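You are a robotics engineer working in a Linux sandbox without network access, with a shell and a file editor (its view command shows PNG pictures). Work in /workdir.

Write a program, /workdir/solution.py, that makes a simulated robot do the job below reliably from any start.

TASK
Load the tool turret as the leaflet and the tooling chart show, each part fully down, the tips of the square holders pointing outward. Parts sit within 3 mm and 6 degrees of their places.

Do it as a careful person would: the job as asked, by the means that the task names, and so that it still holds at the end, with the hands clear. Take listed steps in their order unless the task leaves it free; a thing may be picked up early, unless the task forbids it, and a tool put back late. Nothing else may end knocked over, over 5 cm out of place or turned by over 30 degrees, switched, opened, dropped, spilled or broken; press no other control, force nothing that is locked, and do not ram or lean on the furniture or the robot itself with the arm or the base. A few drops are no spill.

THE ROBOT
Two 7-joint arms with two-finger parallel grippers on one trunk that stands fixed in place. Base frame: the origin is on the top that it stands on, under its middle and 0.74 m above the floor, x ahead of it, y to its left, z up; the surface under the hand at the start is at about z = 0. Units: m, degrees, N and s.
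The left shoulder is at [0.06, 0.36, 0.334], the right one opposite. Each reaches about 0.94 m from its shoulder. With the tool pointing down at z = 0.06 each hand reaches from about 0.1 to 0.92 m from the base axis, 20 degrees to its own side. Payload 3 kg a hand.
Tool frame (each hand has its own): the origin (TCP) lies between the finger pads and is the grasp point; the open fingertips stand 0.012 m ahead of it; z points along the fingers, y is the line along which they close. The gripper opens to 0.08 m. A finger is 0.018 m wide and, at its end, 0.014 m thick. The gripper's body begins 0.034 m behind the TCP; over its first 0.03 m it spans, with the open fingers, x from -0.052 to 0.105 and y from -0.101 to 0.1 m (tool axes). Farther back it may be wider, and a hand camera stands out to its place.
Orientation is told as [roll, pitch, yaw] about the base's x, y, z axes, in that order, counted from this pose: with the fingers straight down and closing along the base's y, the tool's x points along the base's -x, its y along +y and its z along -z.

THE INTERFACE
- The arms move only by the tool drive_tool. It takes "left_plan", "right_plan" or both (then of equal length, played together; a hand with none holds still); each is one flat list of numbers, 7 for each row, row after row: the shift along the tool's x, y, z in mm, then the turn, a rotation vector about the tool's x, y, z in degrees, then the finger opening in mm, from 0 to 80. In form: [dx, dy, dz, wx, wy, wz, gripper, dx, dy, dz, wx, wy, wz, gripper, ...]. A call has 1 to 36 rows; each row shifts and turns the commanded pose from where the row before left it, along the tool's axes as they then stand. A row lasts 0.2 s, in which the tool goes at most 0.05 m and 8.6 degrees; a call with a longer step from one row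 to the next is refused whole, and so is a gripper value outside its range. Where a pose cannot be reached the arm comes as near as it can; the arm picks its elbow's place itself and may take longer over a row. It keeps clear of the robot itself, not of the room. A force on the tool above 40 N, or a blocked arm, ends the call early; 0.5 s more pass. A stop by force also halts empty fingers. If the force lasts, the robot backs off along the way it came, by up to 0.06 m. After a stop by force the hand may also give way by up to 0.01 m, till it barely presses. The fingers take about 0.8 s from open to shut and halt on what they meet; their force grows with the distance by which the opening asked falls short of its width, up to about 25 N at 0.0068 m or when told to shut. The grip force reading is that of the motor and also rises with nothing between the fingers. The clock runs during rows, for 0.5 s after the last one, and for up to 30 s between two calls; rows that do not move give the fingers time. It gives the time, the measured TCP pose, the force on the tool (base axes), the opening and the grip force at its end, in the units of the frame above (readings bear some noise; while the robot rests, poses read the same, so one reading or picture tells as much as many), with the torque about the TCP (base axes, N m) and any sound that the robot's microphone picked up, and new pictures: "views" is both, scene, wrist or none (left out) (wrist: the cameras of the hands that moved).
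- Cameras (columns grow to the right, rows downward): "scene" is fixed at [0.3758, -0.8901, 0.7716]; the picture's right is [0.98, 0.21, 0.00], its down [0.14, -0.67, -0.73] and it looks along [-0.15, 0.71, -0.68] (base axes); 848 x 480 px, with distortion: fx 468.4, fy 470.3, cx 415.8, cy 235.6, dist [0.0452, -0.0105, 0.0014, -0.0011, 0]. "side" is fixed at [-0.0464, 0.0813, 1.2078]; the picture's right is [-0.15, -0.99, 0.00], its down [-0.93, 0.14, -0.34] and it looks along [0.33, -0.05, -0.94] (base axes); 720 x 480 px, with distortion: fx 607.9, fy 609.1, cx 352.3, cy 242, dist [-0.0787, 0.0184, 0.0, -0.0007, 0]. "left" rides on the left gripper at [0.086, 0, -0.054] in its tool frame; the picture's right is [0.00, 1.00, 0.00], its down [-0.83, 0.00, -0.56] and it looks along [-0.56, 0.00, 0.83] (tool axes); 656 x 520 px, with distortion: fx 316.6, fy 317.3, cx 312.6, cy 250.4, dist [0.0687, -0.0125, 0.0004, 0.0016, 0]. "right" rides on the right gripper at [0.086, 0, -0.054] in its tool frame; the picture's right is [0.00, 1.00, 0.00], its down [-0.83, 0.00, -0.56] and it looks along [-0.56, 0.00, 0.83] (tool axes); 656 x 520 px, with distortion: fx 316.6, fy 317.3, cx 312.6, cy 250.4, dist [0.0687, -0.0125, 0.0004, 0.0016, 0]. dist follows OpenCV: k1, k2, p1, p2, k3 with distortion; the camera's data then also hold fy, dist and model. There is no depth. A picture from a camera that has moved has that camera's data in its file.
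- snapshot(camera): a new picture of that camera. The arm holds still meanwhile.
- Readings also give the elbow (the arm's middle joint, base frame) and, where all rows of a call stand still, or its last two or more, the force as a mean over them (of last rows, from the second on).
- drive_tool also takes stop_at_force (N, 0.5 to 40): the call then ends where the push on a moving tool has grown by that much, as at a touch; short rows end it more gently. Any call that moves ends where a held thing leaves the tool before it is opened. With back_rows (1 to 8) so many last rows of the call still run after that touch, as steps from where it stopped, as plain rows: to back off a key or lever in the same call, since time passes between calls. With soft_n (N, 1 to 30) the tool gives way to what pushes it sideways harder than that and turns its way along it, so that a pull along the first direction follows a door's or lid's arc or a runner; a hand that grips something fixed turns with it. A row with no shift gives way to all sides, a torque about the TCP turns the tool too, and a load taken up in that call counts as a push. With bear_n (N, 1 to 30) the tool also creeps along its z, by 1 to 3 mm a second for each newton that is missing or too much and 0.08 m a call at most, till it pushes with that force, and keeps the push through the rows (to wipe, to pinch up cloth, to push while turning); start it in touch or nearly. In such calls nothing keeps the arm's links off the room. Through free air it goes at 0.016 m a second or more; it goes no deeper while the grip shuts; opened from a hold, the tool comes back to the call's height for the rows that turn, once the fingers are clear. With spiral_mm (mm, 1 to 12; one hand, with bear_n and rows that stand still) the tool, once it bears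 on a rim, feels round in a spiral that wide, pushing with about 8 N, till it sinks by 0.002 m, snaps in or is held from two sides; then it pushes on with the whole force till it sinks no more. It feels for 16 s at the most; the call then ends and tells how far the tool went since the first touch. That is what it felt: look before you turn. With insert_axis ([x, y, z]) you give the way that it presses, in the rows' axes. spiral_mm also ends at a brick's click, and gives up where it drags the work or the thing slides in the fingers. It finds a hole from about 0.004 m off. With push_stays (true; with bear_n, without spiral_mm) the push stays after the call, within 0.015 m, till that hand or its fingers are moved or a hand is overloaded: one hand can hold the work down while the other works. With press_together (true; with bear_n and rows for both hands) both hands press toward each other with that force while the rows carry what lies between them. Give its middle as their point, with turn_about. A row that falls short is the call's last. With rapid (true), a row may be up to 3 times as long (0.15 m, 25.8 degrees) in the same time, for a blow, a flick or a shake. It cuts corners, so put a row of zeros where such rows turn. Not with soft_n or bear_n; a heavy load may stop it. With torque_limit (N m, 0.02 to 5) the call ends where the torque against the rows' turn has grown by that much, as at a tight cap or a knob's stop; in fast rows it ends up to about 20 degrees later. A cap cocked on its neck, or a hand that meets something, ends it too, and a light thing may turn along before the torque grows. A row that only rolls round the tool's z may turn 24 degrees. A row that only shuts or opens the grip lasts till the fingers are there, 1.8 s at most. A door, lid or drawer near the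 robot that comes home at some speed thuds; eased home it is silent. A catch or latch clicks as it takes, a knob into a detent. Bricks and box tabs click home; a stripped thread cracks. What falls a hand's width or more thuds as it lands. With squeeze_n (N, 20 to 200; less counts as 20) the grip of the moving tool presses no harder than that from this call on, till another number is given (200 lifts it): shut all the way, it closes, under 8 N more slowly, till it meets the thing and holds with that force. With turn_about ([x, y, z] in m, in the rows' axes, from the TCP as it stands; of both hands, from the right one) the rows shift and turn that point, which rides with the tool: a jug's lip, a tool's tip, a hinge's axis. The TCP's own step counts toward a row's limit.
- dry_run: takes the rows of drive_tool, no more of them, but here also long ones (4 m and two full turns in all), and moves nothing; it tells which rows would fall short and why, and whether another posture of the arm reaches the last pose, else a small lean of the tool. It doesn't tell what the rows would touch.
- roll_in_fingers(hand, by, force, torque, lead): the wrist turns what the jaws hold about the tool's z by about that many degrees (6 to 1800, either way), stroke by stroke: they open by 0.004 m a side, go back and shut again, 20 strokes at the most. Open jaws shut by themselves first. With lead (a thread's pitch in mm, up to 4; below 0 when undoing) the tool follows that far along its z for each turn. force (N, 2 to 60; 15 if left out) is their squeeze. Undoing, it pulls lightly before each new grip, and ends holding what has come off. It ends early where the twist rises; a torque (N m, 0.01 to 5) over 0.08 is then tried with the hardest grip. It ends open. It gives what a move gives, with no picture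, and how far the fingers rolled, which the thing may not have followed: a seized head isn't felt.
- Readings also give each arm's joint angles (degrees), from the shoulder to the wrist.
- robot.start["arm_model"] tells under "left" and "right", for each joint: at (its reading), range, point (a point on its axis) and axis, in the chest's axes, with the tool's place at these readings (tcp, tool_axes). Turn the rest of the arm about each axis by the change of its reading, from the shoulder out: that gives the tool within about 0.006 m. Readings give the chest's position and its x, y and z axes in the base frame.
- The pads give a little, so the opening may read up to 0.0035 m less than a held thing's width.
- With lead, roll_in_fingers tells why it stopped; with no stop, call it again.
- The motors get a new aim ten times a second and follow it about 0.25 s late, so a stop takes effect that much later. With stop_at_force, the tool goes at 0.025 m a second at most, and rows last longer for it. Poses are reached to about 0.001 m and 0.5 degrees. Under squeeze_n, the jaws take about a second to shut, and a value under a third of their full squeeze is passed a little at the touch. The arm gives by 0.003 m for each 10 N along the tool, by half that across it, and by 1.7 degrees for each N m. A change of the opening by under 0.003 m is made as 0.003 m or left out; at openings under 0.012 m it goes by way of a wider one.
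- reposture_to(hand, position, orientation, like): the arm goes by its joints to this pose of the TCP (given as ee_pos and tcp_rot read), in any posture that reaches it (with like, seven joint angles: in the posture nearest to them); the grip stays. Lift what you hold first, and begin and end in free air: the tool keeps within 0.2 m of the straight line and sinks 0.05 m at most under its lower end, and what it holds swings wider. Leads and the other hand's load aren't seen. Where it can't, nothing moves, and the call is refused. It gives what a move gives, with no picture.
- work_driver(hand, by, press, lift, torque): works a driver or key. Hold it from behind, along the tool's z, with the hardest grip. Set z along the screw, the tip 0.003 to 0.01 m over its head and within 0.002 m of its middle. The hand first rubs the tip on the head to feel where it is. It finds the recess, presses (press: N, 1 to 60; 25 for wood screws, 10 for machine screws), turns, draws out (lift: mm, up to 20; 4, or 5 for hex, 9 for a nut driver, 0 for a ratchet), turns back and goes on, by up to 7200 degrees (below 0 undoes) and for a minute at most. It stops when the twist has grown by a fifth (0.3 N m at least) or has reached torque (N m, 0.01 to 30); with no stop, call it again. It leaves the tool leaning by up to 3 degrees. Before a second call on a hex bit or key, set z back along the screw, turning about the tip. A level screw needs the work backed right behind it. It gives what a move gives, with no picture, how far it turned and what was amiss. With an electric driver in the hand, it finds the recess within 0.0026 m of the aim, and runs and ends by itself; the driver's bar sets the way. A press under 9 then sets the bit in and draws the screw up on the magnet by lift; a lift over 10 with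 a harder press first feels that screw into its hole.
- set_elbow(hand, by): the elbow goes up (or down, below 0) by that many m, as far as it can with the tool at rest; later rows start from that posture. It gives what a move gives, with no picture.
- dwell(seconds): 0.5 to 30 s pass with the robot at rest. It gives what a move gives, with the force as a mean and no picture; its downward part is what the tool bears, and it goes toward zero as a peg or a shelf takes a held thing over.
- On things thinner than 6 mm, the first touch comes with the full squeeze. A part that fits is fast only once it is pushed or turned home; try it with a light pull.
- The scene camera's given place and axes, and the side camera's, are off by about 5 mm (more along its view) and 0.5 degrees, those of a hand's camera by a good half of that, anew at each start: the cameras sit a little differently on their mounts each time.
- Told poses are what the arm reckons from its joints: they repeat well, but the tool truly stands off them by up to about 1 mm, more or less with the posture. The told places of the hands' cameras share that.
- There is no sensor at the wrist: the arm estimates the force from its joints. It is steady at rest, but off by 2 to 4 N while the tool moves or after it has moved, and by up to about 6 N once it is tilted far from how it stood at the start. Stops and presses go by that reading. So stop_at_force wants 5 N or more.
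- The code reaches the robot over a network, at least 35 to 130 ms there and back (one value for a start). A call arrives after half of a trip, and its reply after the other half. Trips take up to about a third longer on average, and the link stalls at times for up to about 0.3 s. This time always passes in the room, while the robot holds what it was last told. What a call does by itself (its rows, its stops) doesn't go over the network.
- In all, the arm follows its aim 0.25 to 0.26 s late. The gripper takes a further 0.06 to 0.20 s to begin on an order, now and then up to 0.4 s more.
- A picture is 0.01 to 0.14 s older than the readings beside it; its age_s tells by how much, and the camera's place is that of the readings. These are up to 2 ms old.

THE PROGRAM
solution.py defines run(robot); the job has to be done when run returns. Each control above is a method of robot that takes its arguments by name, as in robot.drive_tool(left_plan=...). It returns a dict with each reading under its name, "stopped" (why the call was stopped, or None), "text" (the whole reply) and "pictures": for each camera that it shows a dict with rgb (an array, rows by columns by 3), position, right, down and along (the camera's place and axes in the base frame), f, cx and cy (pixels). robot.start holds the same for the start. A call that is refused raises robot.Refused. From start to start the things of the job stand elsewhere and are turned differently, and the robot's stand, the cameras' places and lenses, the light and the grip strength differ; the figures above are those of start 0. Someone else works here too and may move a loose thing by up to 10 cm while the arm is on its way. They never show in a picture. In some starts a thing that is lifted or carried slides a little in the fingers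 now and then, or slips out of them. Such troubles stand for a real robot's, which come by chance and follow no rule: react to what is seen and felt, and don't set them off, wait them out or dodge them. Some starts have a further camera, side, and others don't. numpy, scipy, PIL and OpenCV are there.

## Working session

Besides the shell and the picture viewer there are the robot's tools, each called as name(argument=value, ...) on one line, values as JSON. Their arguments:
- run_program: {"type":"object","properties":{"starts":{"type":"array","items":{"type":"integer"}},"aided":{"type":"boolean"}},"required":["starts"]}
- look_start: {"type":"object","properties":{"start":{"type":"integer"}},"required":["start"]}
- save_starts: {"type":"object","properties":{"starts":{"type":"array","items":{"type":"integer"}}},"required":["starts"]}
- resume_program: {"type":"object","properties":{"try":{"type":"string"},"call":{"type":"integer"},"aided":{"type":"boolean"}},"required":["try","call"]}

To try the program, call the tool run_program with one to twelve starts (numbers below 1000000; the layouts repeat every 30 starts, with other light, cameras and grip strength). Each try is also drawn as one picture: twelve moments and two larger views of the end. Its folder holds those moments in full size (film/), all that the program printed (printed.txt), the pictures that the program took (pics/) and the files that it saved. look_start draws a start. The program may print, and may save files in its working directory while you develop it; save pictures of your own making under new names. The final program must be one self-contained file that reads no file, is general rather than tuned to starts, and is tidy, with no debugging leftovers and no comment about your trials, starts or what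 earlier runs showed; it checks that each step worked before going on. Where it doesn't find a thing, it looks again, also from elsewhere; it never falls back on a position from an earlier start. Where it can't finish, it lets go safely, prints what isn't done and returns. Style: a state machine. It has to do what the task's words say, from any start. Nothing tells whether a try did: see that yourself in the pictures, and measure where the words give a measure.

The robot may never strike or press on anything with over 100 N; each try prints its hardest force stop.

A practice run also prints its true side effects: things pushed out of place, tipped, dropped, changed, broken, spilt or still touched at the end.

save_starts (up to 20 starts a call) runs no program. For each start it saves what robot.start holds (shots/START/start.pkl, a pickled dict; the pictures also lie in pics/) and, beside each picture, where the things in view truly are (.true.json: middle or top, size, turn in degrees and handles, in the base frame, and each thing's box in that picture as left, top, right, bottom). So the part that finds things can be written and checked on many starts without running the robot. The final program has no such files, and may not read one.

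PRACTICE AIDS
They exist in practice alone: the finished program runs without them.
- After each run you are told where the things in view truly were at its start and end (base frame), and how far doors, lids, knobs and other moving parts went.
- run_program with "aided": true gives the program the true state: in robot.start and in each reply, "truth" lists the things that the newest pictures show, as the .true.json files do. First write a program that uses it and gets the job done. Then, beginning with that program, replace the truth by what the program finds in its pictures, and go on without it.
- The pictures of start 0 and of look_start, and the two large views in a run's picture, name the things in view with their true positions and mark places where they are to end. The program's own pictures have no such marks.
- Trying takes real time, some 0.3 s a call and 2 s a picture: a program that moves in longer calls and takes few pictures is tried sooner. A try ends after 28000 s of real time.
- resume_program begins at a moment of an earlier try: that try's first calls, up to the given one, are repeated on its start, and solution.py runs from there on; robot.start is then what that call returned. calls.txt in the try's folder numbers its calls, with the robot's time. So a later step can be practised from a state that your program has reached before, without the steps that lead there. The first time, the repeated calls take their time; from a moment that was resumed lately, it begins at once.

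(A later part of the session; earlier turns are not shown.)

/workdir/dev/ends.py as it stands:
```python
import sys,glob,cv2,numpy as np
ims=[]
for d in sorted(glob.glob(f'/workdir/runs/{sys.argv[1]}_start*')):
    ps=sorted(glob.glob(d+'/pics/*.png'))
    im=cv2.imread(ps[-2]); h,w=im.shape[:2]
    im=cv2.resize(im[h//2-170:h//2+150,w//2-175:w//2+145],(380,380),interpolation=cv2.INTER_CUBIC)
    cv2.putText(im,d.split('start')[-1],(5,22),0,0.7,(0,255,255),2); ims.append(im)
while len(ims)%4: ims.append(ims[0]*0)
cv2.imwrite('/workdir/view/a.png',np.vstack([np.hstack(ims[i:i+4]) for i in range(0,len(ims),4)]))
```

View /workdir/view/a.png

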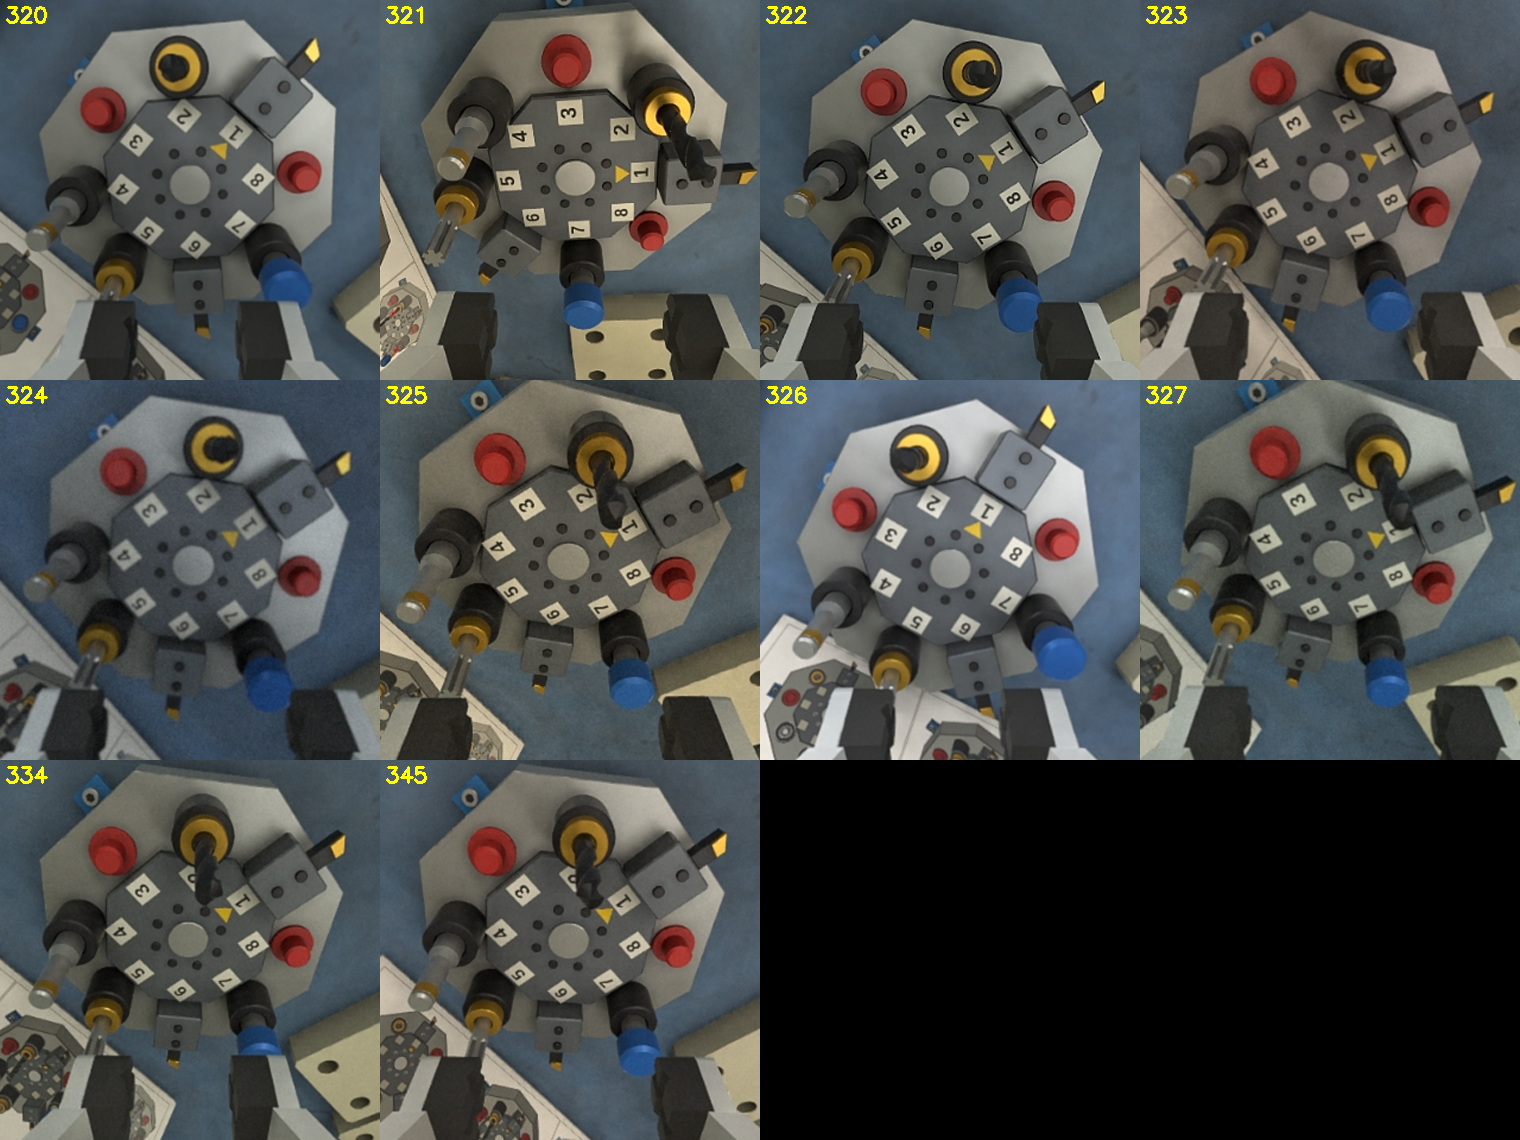

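run_program(starts=[328,329,330,331,333,336,339,343,346,349])

```text
start 328: the program ran to its end; ended at 694 s after 425 calls; force stops 0; side effects: none; picture: runs/055_start328/film.png
truly, at the start (base frame, m): round tool holder middle [0.177, 0.211, 0.034], turned -105.0 degrees; round tool holder middle [0.46, 0.301, 0.034], turned -15.0 degrees; round tool holder middle [0.213, 0.125, 0.034], turned 81.0 degrees; round tool holder middle [0.289, 0.03, 0.034], turned -70.0 degrees; square tool holder middle [0.292, 0.377, 0.033], turned -23.0 degrees; square tool holder middle [0.458, -0.132, 0.033], turned 119.0 degrees; blanking stopper middle [0.155, 0.581, 0.016], turned 72.0 degrees; blanking stopper middle [0.445, 0.029, 0.022], turned -62.0 degrees; reducing sleeve middle [0.096, 0.652, 0.019], turned -144.0 degrees; reducing sleeve middle [0.188, -0.213, 0.019], turned 136.0 degrees; twist drill middle [0.434, 0.624, 0.062], turned -109.0 degrees; reamer middle [0.315, -0.2, 0.049], turned -90.0 degrees; boring bar middle [0.486, 0.606, 0.05], turned -109.0 degrees; stock stop middle [0.462, -0.296, 0.034], turned 139.0 degrees; leaflet middle [0.656, 0.24, 0.133], turned -91.0 degrees; tooling chart middle [0.629, -0.202, 0.133], turned -99.0 degrees
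truly, at the end (base frame, m): round tool holder middle [0.34, 0.286, 0.058], turned -166.0 degrees; round tool holder middle [0.279, 0.139, 0.058], turned -91.0 degrees; round tool holder middle [0.401, 0.14, 0.058], turned -10.0 degrees; round tool holder middle [0.426, 0.2, 0.058], turned -157.0 degrees; square tool holder middle [0.241, 0.2, 0.057], turned 180.0 degrees; square tool holder middle [0.41, 0.269, 0.057], turned 45.0 degrees; blanking stopper middle [0.279, 0.261, 0.058], turned 79.0 degrees; blanking stopper middle [0.34, 0.114, 0.058], turned -62.0 degrees; reducing sleeve middle [0.426, 0.2, 0.085], turned 160.0 degrees; reducing sleeve middle [0.28, 0.139, 0.085], turned 72.0 degrees; twist drill middle [0.28, 0.139, 0.122], turned -151.0 degrees; reamer middle [0.426, 0.199, 0.109], turned 73.0 degrees; boring bar middle [0.401, 0.14, 0.11], turned 135.0 degrees; stock stop middle [0.34, 0.286, 0.098], turned 126.0 degrees
The turret is loaded.

start 329: the program ran to its end; ended at 1015 s after 633 calls; force stops 0; side effects: none; picture: runs/055_start329/film.png
truly, at the start (base frame, m): round tool holder middle [0.242, 0.044, 0.034], turned -55.0 degrees; round tool holder middle [0.426, 0.193, 0.034], turned 0.0 degrees; round tool holder middle [0.423, -0.424, 0.034], turned 131.0 degrees; round tool holder middle [0.064, -0.217, 0.034], turned -158.0 degrees; square tool holder middle [0.088, 0.151, 0.033], turned 159.0 degrees; square tool holder middle [0.154, -0.124, 0.033], turned -122.0 degrees; blanking stopper middle [0.187, 0.278, 0.022], turned -50.0 degrees; blanking stopper middle [0.446, -0.342, 0.022], turned 81.0 degrees; reducing sleeve middle [0.489, 0.218, 0.019], turned -68.0 degrees; reducing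 sleeve middle [0.242, -0.233, 0.019], turned 102.0 degrees; twist drill middle [0.321, 0.307, 0.062], turned -93.0 degrees; reamer middle [0.331, -0.497, 0.049], turned -88.0 degrees; boring bar middle [0.376, 0.305, 0.05], turned -93.0 degrees; stock stop middle [0.365, -0.585, 0.034], turned 76.0 degrees; leaflet middle [0.625, 0.012, 0.133], turned -92.0 degrees; holder stand middle [0.295, 0.175, 0.019], turned -90.0 degrees
truly, at the end (base frame, m): round tool holder middle [0.426, -0.1, 0.058], turned 9.0 degrees; round tool holder middle [0.34, -0.014, 0.058], turned -173.0 degrees; round tool holder middle [0.279, -0.161, 0.058], turned -156.0 degrees; round tool holder middle [0.401, -0.161, 0.058], turned 128.0 degrees; square tool holder middle [0.241, -0.1, 0.057], turned -180.0 degrees; square tool holder middle [0.409, -0.031, 0.057], turned 45.0 degrees; blanking stopper middle [0.34, -0.186, 0.058], turned -121.0 degrees; blanking stopper middle [0.279, -0.039, 0.058], turned 172.0 degrees; reducing sleeve middle [0.279, -0.161, 0.085], turned -160.0 degrees; reducing sleeve middle [0.425, -0.1, 0.085], turned 170.0 degrees; twist drill middle [0.279, -0.162, 0.122], turned -1.0 degrees; reamer middle [0.425, -0.1, 0.109], turned -72.0 degrees; boring bar middle [0.401, -0.161, 0.11], turned -94.0 degrees; stock stop middle [0.34, -0.014, 0.098], turned -166.0 degrees
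grip: a round holder is not where it was
align: the round holder slipped out
lift: the sleeve slipped out
lift: the stock stop slipped out
The turret is loaded.

start 330: the program ran to its end; ended at 752 s after 464 calls; force stops 0; side effects: none; picture: runs/055_start330/film.png
truly, at the start (base frame, m): round tool holder middle [0.475, 0.374, 0.034], turned 93.0 degrees; round tool holder middle [0.187, 0.09, 0.034], turned -27.0 degrees; round tool holder middle [0.339, -0.485, 0.034], turned -4.0 degrees; round tool holder middle [0.463, -0.157, 0.034], turned -68.0 degrees; square tool holder middle [0.155, 0.21, 0.033], turned -62.0 degrees; square tool holder middle [0.295, -0.329, 0.033], turned -10.0 degrees; blanking stopper middle [0.386, 0.254, 0.022], turned 129.0 degrees; blanking stopper middle [0.122, -0.16, 0.022], turned -76.0 degrees; reducing sleeve middle [0.419, 0.176, 0.019], turned 107.0 degrees; reducing sleeve middle [0.067, -0.235, 0.019], turned -113.0 degrees; twist drill middle [0.279, 0.426, 0.062], turned -74.0 degrees; reamer middle [0.315, -0.4, 0.049], turned -90.0 degrees; boring bar middle [0.332, 0.441, 0.05], turned -74.0 degrees; stock stop middle [0.217, -0.474, 0.034], turned 35.0 degrees; leaflet middle [0.609, 0.12, 0.133], turned -84.0 degrees; holder stand middle [0.299, 0.282, 0.019], turned -90.0 degrees
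truly, at the end (base frame, m): round tool holder middle [0.279, -0.061, 0.058], turned -13.0 degrees; round tool holder middle [0.426, 0.0, 0.058], turned -10.0 degrees; round tool holder middle [0.34, 0.086, 0.058], turned 101.0 degrees; round tool holder middle [0.401, -0.06, 0.058], turned 4.0 degrees; square tool holder middle [0.242, 0.0, 0.057], turned -180.0 degrees; square tool holder middle [0.409, 0.069, 0.057], turned 45.0 degrees; blanking stopper middle [0.34, -0.086, 0.058], turned -137.0 degrees; blanking stopper middle [0.279, 0.061, 0.058], turned -133.0 degrees; reducing sleeve middle [0.279, -0.06, 0.085], turned 101.0 degrees; reducing sleeve middle [0.425, 0.0, 0.085], turned -168.0 degrees; twist drill middle [0.279, -0.06, 0.122], turned -135.0 degrees; reamer middle [0.425, 0.0, 0.109], turned -108.0 degrees; boring bar middle [0.401, -0.06, 0.11], turned -57.0 degrees; stock stop middle [0.34, 0.086, 0.098], turned 135.0 degrees
approach: a square holder is not where it was
The turret is loaded.

start 331: the program ran to its end; ended at 676 s after 428 calls; force stops 0; side effects: none; picture: runs/055_start331/film.png
truly, at the start (base frame, m): round tool holder middle [0.438, 0.209, 0.034], turned -131.0 degrees; round tool holder middle [0.189, 0.139, 0.034], turned 34.0 degrees; round tool holder middle [0.273, -0.136, 0.034], turned 54.0 degrees; round tool holder middle [0.474, -0.103, 0.034], turned -155.0 degrees; square tool holder middle [0.192, 0.262, 0.033], turned -68.0 degrees; square tool holder middle [0.132, -0.05, 0.033], turned -26.0 degrees; blanking stopper middle [0.343, 0.49, 0.022], turned -117.0 degrees; blanking stopper middle [0.163, 0.026, 0.022], turned 116.0 degrees; reducing sleeve middle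 [0.272, 0.174, 0.019], turned -74.0 degrees; reducing sleeve middle [0.109, -0.181, 0.019], turned -173.0 degrees; twist drill middle [0.281, 0.407, 0.062], turned -92.0 degrees; reamer middle [0.302, -0.412, 0.049], turned -92.0 degrees; boring bar middle [0.336, 0.405, 0.05], turned -92.0 degrees; stock stop middle [0.478, -0.17, 0.034], turned 8.0 degrees; leaflet middle [0.637, 0.026, 0.133], turned -84.0 degrees; tool stand middle [0.281, 0.407, 0.016], turned -92.0 degrees
truly, at the end (base frame, m): round tool holder middle [0.279, -0.061, 0.058], turned -133.0 degrees; round tool holder middle [0.426, 0.0, 0.058], turned 107.0 degrees; round tool holder middle [0.34, 0.086, 0.058], turned 78.0 degrees; round tool holder middle [0.401, -0.061, 0.058], turned -150.0 degrees; square tool holder middle [0.242, 0.0, 0.057], turned 180.0 degrees; square tool holder middle [0.409, 0.069, 0.057], turned 45.0 degrees; blanking stopper middle [0.279, 0.061, 0.058], turned 164.0 degrees; blanking stopper middle [0.34, -0.086, 0.058], turned -171.0 degrees; reducing sleeve middle [0.426, 0.0, 0.085], turned -149.0 degrees; reducing sleeve middle [0.279, -0.061, 0.085], turned -159.0 degrees; twist drill middle [0.279, -0.061, 0.122], turned 2.0 degrees; reamer middle [0.426, 0.0, 0.109], turned -122.0 degrees; boring bar middle [0.401, -0.06, 0.11], turned -42.0 degrees; stock stop middle [0.34, 0.086, 0.098], turned 9.0 degrees
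grip: a square holder is not where it was
The turret is loaded.

start 333: the program ran to its end; ended at 1020 s after 608 calls; force stops 0; side effects: none; picture: runs/055_start333/film.png
truly, at the start (base frame, m): round tool holder middle [0.111, 0.163, 0.034], turned 104.0 degrees; round tool holder middle [0.163, 0.063, 0.034], turned -106.0 degrees; round tool holder middle [0.13, -0.452, 0.034], turned 92.0 degrees; round tool holder middle [0.457, -0.545, 0.034], turned 59.0 degrees; square tool holder middle [0.542, 0.189, 0.033], turned -134.0 degrees; square tool holder middle [0.174, -0.168, 0.033], turned 155.0 degrees; blanking stopper middle [0.206, 0.072, 0.022], turned -26.0 degrees; blanking stopper middle [0.421, -0.413, 0.022], turned 102.0 degrees; reducing sleeve middle [0.454, 0.198, 0.019], turned -85.0 degrees; reducing sleeve middle [0.407, -0.252, 0.019], turned 110.0 degrees; twist drill middle [0.368, 0.321, 0.062], turned -94.0 degrees; reamer middle [0.334, -0.51, 0.049], turned -90.0 degrees; boring bar middle [0.423, 0.317, 0.05], turned -94.0 degrees; stock stop middle [0.166, -0.27, 0.014], turned -48.0 degrees; leaflet middle [0.622, -0.08, 0.133], turned -93.0 degrees; tooling chart middle [0.628, -0.552, 0.133], turned -78.0 degrees
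truly, at the end (base frame, m): round tool holder middle [0.279, -0.16, 0.058], turned -174.0 degrees; round tool holder middle [0.401, -0.161, 0.058], turned -165.0 degrees; round tool holder middle [0.34, -0.014, 0.058], turned -90.0 degrees; round tool holder middle [0.426, -0.1, 0.058], turned -164.0 degrees; square tool holder middle [0.242, -0.1, 0.057], turned -180.0 degrees; square tool holder middle [0.409, -0.031, 0.057], turned 43.0 degrees; blanking stopper middle [0.279, -0.039, 0.058], turned 94.0 degrees; blanking stopper middle [0.34, -0.186, 0.058], turned -116.0 degrees; reducing sleeve middle [0.426, -0.1, 0.085], turned -134.0 degrees; reducing sleeve middle [0.279, -0.16, 0.085], turned 170.0 degrees; twist drill middle [0.279, -0.16, 0.122], turned -44.0 degrees; reamer middle [0.426, -0.1, 0.109], turned -66.0 degrees; boring bar middle [0.401, -0.161, 0.11], turned -50.0 degrees; stock stop middle [0.34, -0.015, 0.098], turned -46.0 degrees
approach: a red stopper is not where it was
The turret is loaded.

start 336: the program ran to its end; ended at 614 s after 404 calls; force stops 0; side effects: none; picture: runs/055_start336/film.png
truly, at the start (base frame, m): round tool holder middle [0.2, 0.269, 0.034], turned 20.0 degrees; round tool holder middle [0.453, 0.464, 0.034], turned 83.0 degrees; round tool holder middle [0.452, -0.014, 0.034], turned -118.0 degrees; round tool holder middle [0.106, 0.187, 0.034], turned -156.0 degrees; square tool holder middle [0.099, 0.539, 0.033], turned 65.0 degrees; square tool holder middle [0.075, 0.103, 0.033], turned 58.0 degrees; blanking stopper middle [0.452, 0.314, 0.022], turned -161.0 degrees; blanking stopper middle [0.438, -0.119, 0.022], turned 135.0 degrees; reducing sleeve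 middle [0.469, 0.581, 0.019], turned 29.0 degrees; reducing sleeve middle [0.191, -0.051, 0.019], turned -145.0 degrees; twist drill middle [0.313, 0.63, 0.062], turned -87.0 degrees; reamer middle [0.319, -0.19, 0.049], turned -90.0 degrees; boring bar middle [0.368, 0.633, 0.05], turned -87.0 degrees; stock stop middle [0.328, -0.283, 0.034], turned 57.0 degrees; holder stand middle [0.295, 0.475, 0.019], turned -90.0 degrees; tooling chart middle [0.61, -0.147, 0.133], turned -94.0 degrees
truly, at the end (base frame, m): round tool holder middle [0.34, 0.286, 0.058], turned -19.0 degrees; round tool holder middle [0.279, 0.14, 0.058], turned 23.0 degrees; round tool holder middle [0.4, 0.139, 0.058], turned -8.0 degrees; round tool holder middle [0.426, 0.2, 0.058], turned -106.0 degrees; square tool holder middle [0.41, 0.27, 0.057], turned 45.0 degrees; square tool holder middle [0.242, 0.2, 0.057], turned 180.0 degrees; blanking stopper middle [0.34, 0.114, 0.058], turned 80.0 degrees; blanking stopper middle [0.279, 0.261, 0.058], turned -121.0 degrees; reducing sleeve middle [0.426, 0.2, 0.085], turned -42.0 degrees; reducing sleeve middle [0.279, 0.14, 0.085], turned 153.0 degrees; twist drill middle [0.279, 0.14, 0.122], turned -166.0 degrees; reamer middle [0.426, 0.2, 0.109], turned 29.0 degrees; boring bar middle [0.4, 0.139, 0.11], turned -109.0 degrees; stock stop middle [0.34, 0.286, 0.098], turned -92.0 degrees; tool stand middle [0.313, 0.63, 0.016], turned -87.0 degrees
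The turret is loaded.

start 339: the program ran to its end; ended at 712 s after 450 calls; force stops 0; side effects: none; picture: runs/055_start339/film.png
truly, at the start (base frame, m): round tool holder middle [0.228, 0.18, 0.034], turned -80.0 degrees; round tool holder middle [0.104, 0.187, 0.034], turned -173.0 degrees; round tool holder middle [0.396, -0.16, 0.034], turned -21.0 degrees; round tool holder middle [0.441, -0.236, 0.034], turned 25.0 degrees; square tool holder middle [0.426, 0.234, 0.033], turned -52.0 degrees; square tool holder middle [0.125, -0.123, 0.033], turned -131.0 degrees; blanking stopper middle [0.21, 0.066, 0.022], turned -24.0 degrees; blanking stopper middle [0.467, -0.117, 0.022], turned 41.0 degrees; reducing sleeve middle [0.194, 0.386, 0.019], turned -42.0 degrees; reducing sleeve middle [0.486, -0.359, 0.019], turned -10.0 degrees; twist drill middle [0.409, 0.422, 0.062], turned -121.0 degrees; reamer middle [0.32, -0.403, 0.049], turned -75.0 degrees; boring bar middle [0.457, 0.394, 0.05], turned -121.0 degrees; stock stop middle [0.224, -0.156, 0.034], turned -29.0 degrees; leaflet middle [0.617, 0.102, 0.133], turned -86.0 degrees; tooling chart middle [0.639, -0.345, 0.133], turned -90.0 degrees
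truly, at the end (base frame, m): round tool holder middle [0.426, 0.0, 0.058], turned -12.0 degrees; round tool holder middle [0.401, -0.06, 0.058], turned -163.0 degrees; round tool holder middle [0.28, -0.061, 0.058], turned -60.0 degrees; round tool holder middle [0.34, 0.086, 0.058], turned -144.0 degrees; square tool holder middle [0.242, 0.0, 0.057], turned 180.0 degrees; square tool holder middle [0.409, 0.069, 0.057], turned 46.0 degrees; blanking stopper middle [0.34, -0.086, 0.058], turned -55.0 degrees; blanking stopper middle [0.279, 0.061, 0.058], turned 159.0 degrees; reducing sleeve middle [0.426, 0.0, 0.085], turned 8.0 degrees; reducing sleeve middle [0.279, -0.061, 0.085], turned 36.0 degrees; twist drill middle [0.28, -0.061, 0.122], turned -131.0 degrees; reamer middle [0.426, 0.0, 0.109], turned -110.0 degrees; boring bar middle [0.401, -0.06, 0.11], turned -176.0 degrees; stock stop middle [0.34, 0.086, 0.098], turned -46.0 degrees
lift: the round holder slipped out
lift: the round holder slipped out
The turret is loaded.

start 343: the program ran to its end; ended at 835 s after 543 calls; force stops 0; side effects: none; picture: runs/055_start343/film.png
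truly, at the start (base frame, m): round tool holder middle [0.47, -0.058, 0.034], turned 146.0 degrees; round tool holder middle [0.183, -0.269, 0.034], turned -28.0 degrees; round tool holder middle [0.144, -0.614, 0.034], turned 63.0 degrees; round tool holder middle [0.451, -0.292, 0.034], turned -132.0 degrees; square tool holder middle [0.17, -0.052, 0.033], turned -6.0 degrees; square tool holder middle [0.117, -0.532, 0.02], turned 122.0 degrees; blanking stopper middle [0.181, -0.123, 0.022], turned -21.0 degrees; blanking stopper middle [0.459, -0.511, 0.022], turned -113.0 degrees; reducing sleeve middle [0.081, 0.021, 0.019], turned 102.0 degrees; reducing sleeve middle [0.384, -0.545, 0.019], turned 26.0 degrees; twist drill middle [0.275, 0.228, 0.062], turned -116.0 degrees; reamer middle [0.335, -0.608, 0.049], turned -93.0 degrees; boring bar middle [0.324, 0.205, 0.05], turned -116.0 degrees; stock stop middle [0.376, -0.428, 0.034], turned 56.0 degrees; leaflet middle [0.631, -0.145, 0.133], turned -87.0 degrees; tooling chart middle [0.597, -0.547, 0.133], turned -90.0 degrees
truly, at the end (base frame, m): round tool holder middle [0.28, -0.261, 0.058], turned 2.0 degrees; round tool holder middle [0.34, -0.114, 0.058], turned -103.0 degrees; round tool holder middle [0.426, -0.2, 0.058], turned 154.0 degrees; round tool holder middle [0.401, -0.261, 0.058], turned -121.0 degrees; square tool holder middle [0.242, -0.2, 0.057], turned -180.0 degrees; square tool holder middle [0.41, -0.131, 0.057], turned 45.0 degrees; blanking stopper middle [0.34, -0.286, 0.058], turned -93.0 degrees; blanking stopper middle [0.279, -0.139, 0.058], turned -57.0 degrees; reducing sleeve middle [0.425, -0.2, 0.085], turned 140.0 degrees; reducing sleeve middle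 [0.28, -0.261, 0.085], turned 157.0 degrees; twist drill middle [0.28, -0.26, 0.122], turned -57.0 degrees; reamer middle [0.425, -0.2, 0.109], turned -1.0 degrees; boring bar middle [0.401, -0.261, 0.11], turned -118.0 degrees; stock stop middle [0.34, -0.114, 0.098], turned 100.0 degrees; tool stand middle [0.335, -0.608, 0.016], turned -93.0 degrees
align: the round holder slipped out
carry: the right arm was stopped (stopped (right hand): the held thing left the tool; the commanded pose is now the measured one)
The turret is loaded.

start 346: the program ran to its end; ended at 759 s after 491 calls; force stops 0; side effects: none; picture: runs/055_start346/film.png
truly, at the start (base frame, m): round tool holder middle [0.492, 0.207, 0.034], turned -90.0 degrees; round tool holder middle [0.278, 0.035, 0.034], turned 52.0 degrees; round tool holder middle [0.41, -0.313, 0.034], turned -92.0 degrees; round tool holder middle [0.188, -0.093, 0.034], turned 66.0 degrees; square tool holder middle [0.323, 0.418, 0.033], turned -72.0 degrees; square tool holder middle [0.127, -0.201, 0.033], turned 147.0 degrees; blanking stopper middle [0.176, 0.069, 0.022], turned -57.0 degrees; blanking stopper middle [0.204, -0.011, 0.022], turned 24.0 degrees; reducing sleeve middle [0.1, 0.236, 0.019], turned 35.0 degrees; reducing sleeve middle [0.186, -0.566, 0.019], turned -70.0 degrees; twist drill middle [0.335, 0.288, 0.062], turned -88.0 degrees; reamer middle [0.376, -0.53, 0.049], turned -56.0 degrees; boring bar middle [0.39, 0.29, 0.05], turned -88.0 degrees; stock stop middle [0.266, -0.22, 0.034], turned 96.0 degrees; leaflet middle [0.637, -0.068, 0.133], turned -95.0 degrees; tooling chart middle [0.653, -0.534, 0.133], turned -87.0 degrees
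truly, at the end (base frame, m): round tool holder middle [0.279, -0.161, 0.058], turned 115.0 degrees; round tool holder middle [0.426, -0.1, 0.058], turned 104.0 degrees; round tool holder middle [0.34, -0.014, 0.058], turned 46.0 degrees; round tool holder middle [0.401, -0.161, 0.058], turned 43.0 degrees; square tool holder middle [0.242, -0.1, 0.057], turned 180.0 degrees; square tool holder middle [0.41, -0.031, 0.057], turned 45.0 degrees; blanking stopper middle [0.34, -0.186, 0.058], turned 17.0 degrees; blanking stopper middle [0.279, -0.039, 0.058], turned 131.0 degrees; reducing sleeve middle [0.279, -0.161, 0.085], turned 129.0 degrees; reducing sleeve middle [0.426, -0.1, 0.085], turned -147.0 degrees; twist drill middle [0.279, -0.161, 0.122], turned 22.0 degrees; reamer middle [0.426, -0.1, 0.109], turned 32.0 degrees; boring bar middle [0.401, -0.16, 0.11], turned -33.0 degrees; stock stop middle [0.34, -0.013, 0.098], turned 111.0 degrees
carry: the left arm was stopped (stopped (left hand): the held thing left the tool; the commanded pose is now the measured one)
grip: a round holder is not where it was
The turret is loaded.

start 349: the program ran to its end; ended at 977 s after 574 calls; force stops 0; side effects: none; picture: runs/055_start349/film.png
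truly, at the start (base frame, m): round tool holder middle [0.473, 0.191, 0.034], turned 40.0 degrees; round tool holder middle [0.336, 0.246, 0.034], turned -58.0 degrees; round tool holder middle [0.19, 0.04, 0.034], turned 6.0 degrees; round tool holder middle [0.452, -0.122, 0.034], turned 65.0 degrees; square tool holder middle [0.441, 0.419, 0.033], turned 54.0 degrees; square tool holder middle [0.302, -0.04, 0.033], turned 153.0 degrees; blanking stopper middle [0.388, 0.321, 0.022], turned -59.0 degrees; blanking stopper middle [0.357, -0.361, 0.022], turned 81.0 degrees; reducing sleeve middle [0.148, 0.24, 0.019], turned -78.0 degrees; reducing sleeve middle [0.09, -0.198, 0.019], turned -147.0 degrees; twist drill middle [0.218, 0.532, 0.062], turned -85.0 degrees; reamer middle [0.319, -0.296, 0.049], turned -93.0 degrees; boring bar middle [0.273, 0.536, 0.05], turned -85.0 degrees; stock stop middle [0.452, -0.229, 0.034], turned -130.0 degrees; leaflet middle [0.647, 0.162, 0.133], turned -93.0 degrees; tooling chart middle [0.598, -0.249, 0.133], turned -92.0 degrees
truly, at the end (base frame, m): round tool holder middle [0.401, 0.039, 0.058], turned -26.0 degrees; round tool holder middle [0.34, 0.186, 0.058], turned 48.0 degrees; round tool holder middle [0.426, 0.1, 0.058], turned -36.0 degrees; round tool holder middle [0.28, 0.039, 0.058], turned 146.0 degrees; square tool holder middle [0.409, 0.17, 0.057], turned 45.0 degrees; square tool holder middle [0.242, 0.1, 0.057], turned -179.0 degrees; blanking stopper middle [0.279, 0.161, 0.058], turned -32.0 degrees; blanking stopper middle [0.34, 0.014, 0.058], turned -179.0 degrees; reducing sleeve middle [0.279, 0.039, 0.085], turned -15.0 degrees; reducing sleeve middle [0.426, 0.1, 0.085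], turned 61.0 degrees; twist drill middle [0.279, 0.039, 0.122], turned -139.0 degrees; reamer middle [0.426, 0.1, 0.109], turned 83.0 degrees; boring bar middle [0.4, 0.039, 0.11], turned -90.0 degrees; stock stop middle [0.34, 0.186, 0.098], turned -84.0 degrees; tool stand middle [0.218, 0.532, 0.016], turned -85.0 degrees
carry: the left arm was stopped (stopped (left hand): the held thing left the tool; the commanded pose is now the measured one)
lift: the round holder slipped out
lift: the sleeve slipped out
The turret is loaded.
```

```bash
cd /workdir/dev && python ends.py 055; cd ..; cmp solution.py runs/055_start349/solution.py && cmp solution.py runs/054_start320/solution.py && echo "same file as tried"; grep -cE "trace|truth|pickle|imwrite|imread|sleep|__import__" solution.py; P=$(ls runs/05[45]_start*/printed.txt); echo drops $(cat $P | grep -cE "slipped out|left the tool") in $(grep -lE "slipped out|left the tool" $P | wc -l); echo moved in $(grep -l "not where it was" $P | wc -l); cat $P | grep -vE "slipped out|left the tool|not where it was" | sort | uniq -c
```

```text
same file as tried
0
drops 16 in 7
moved in 11
     20 The turret is loaded.
```

View /workdir/view/a.png

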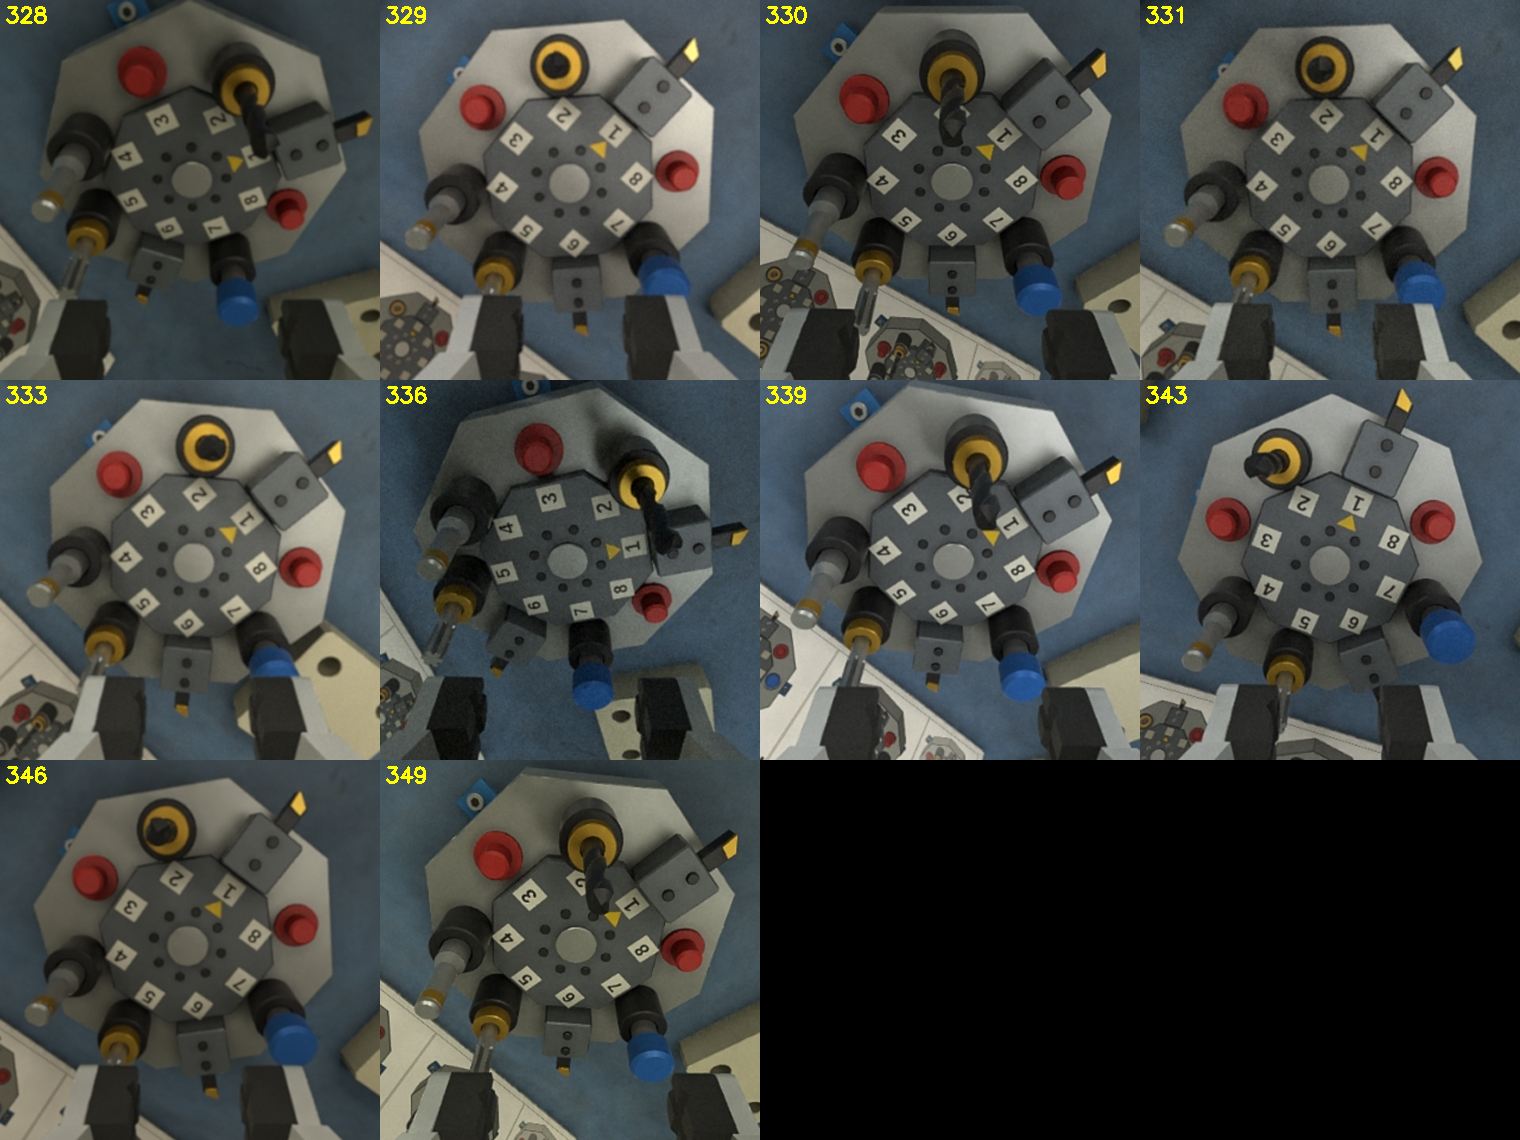

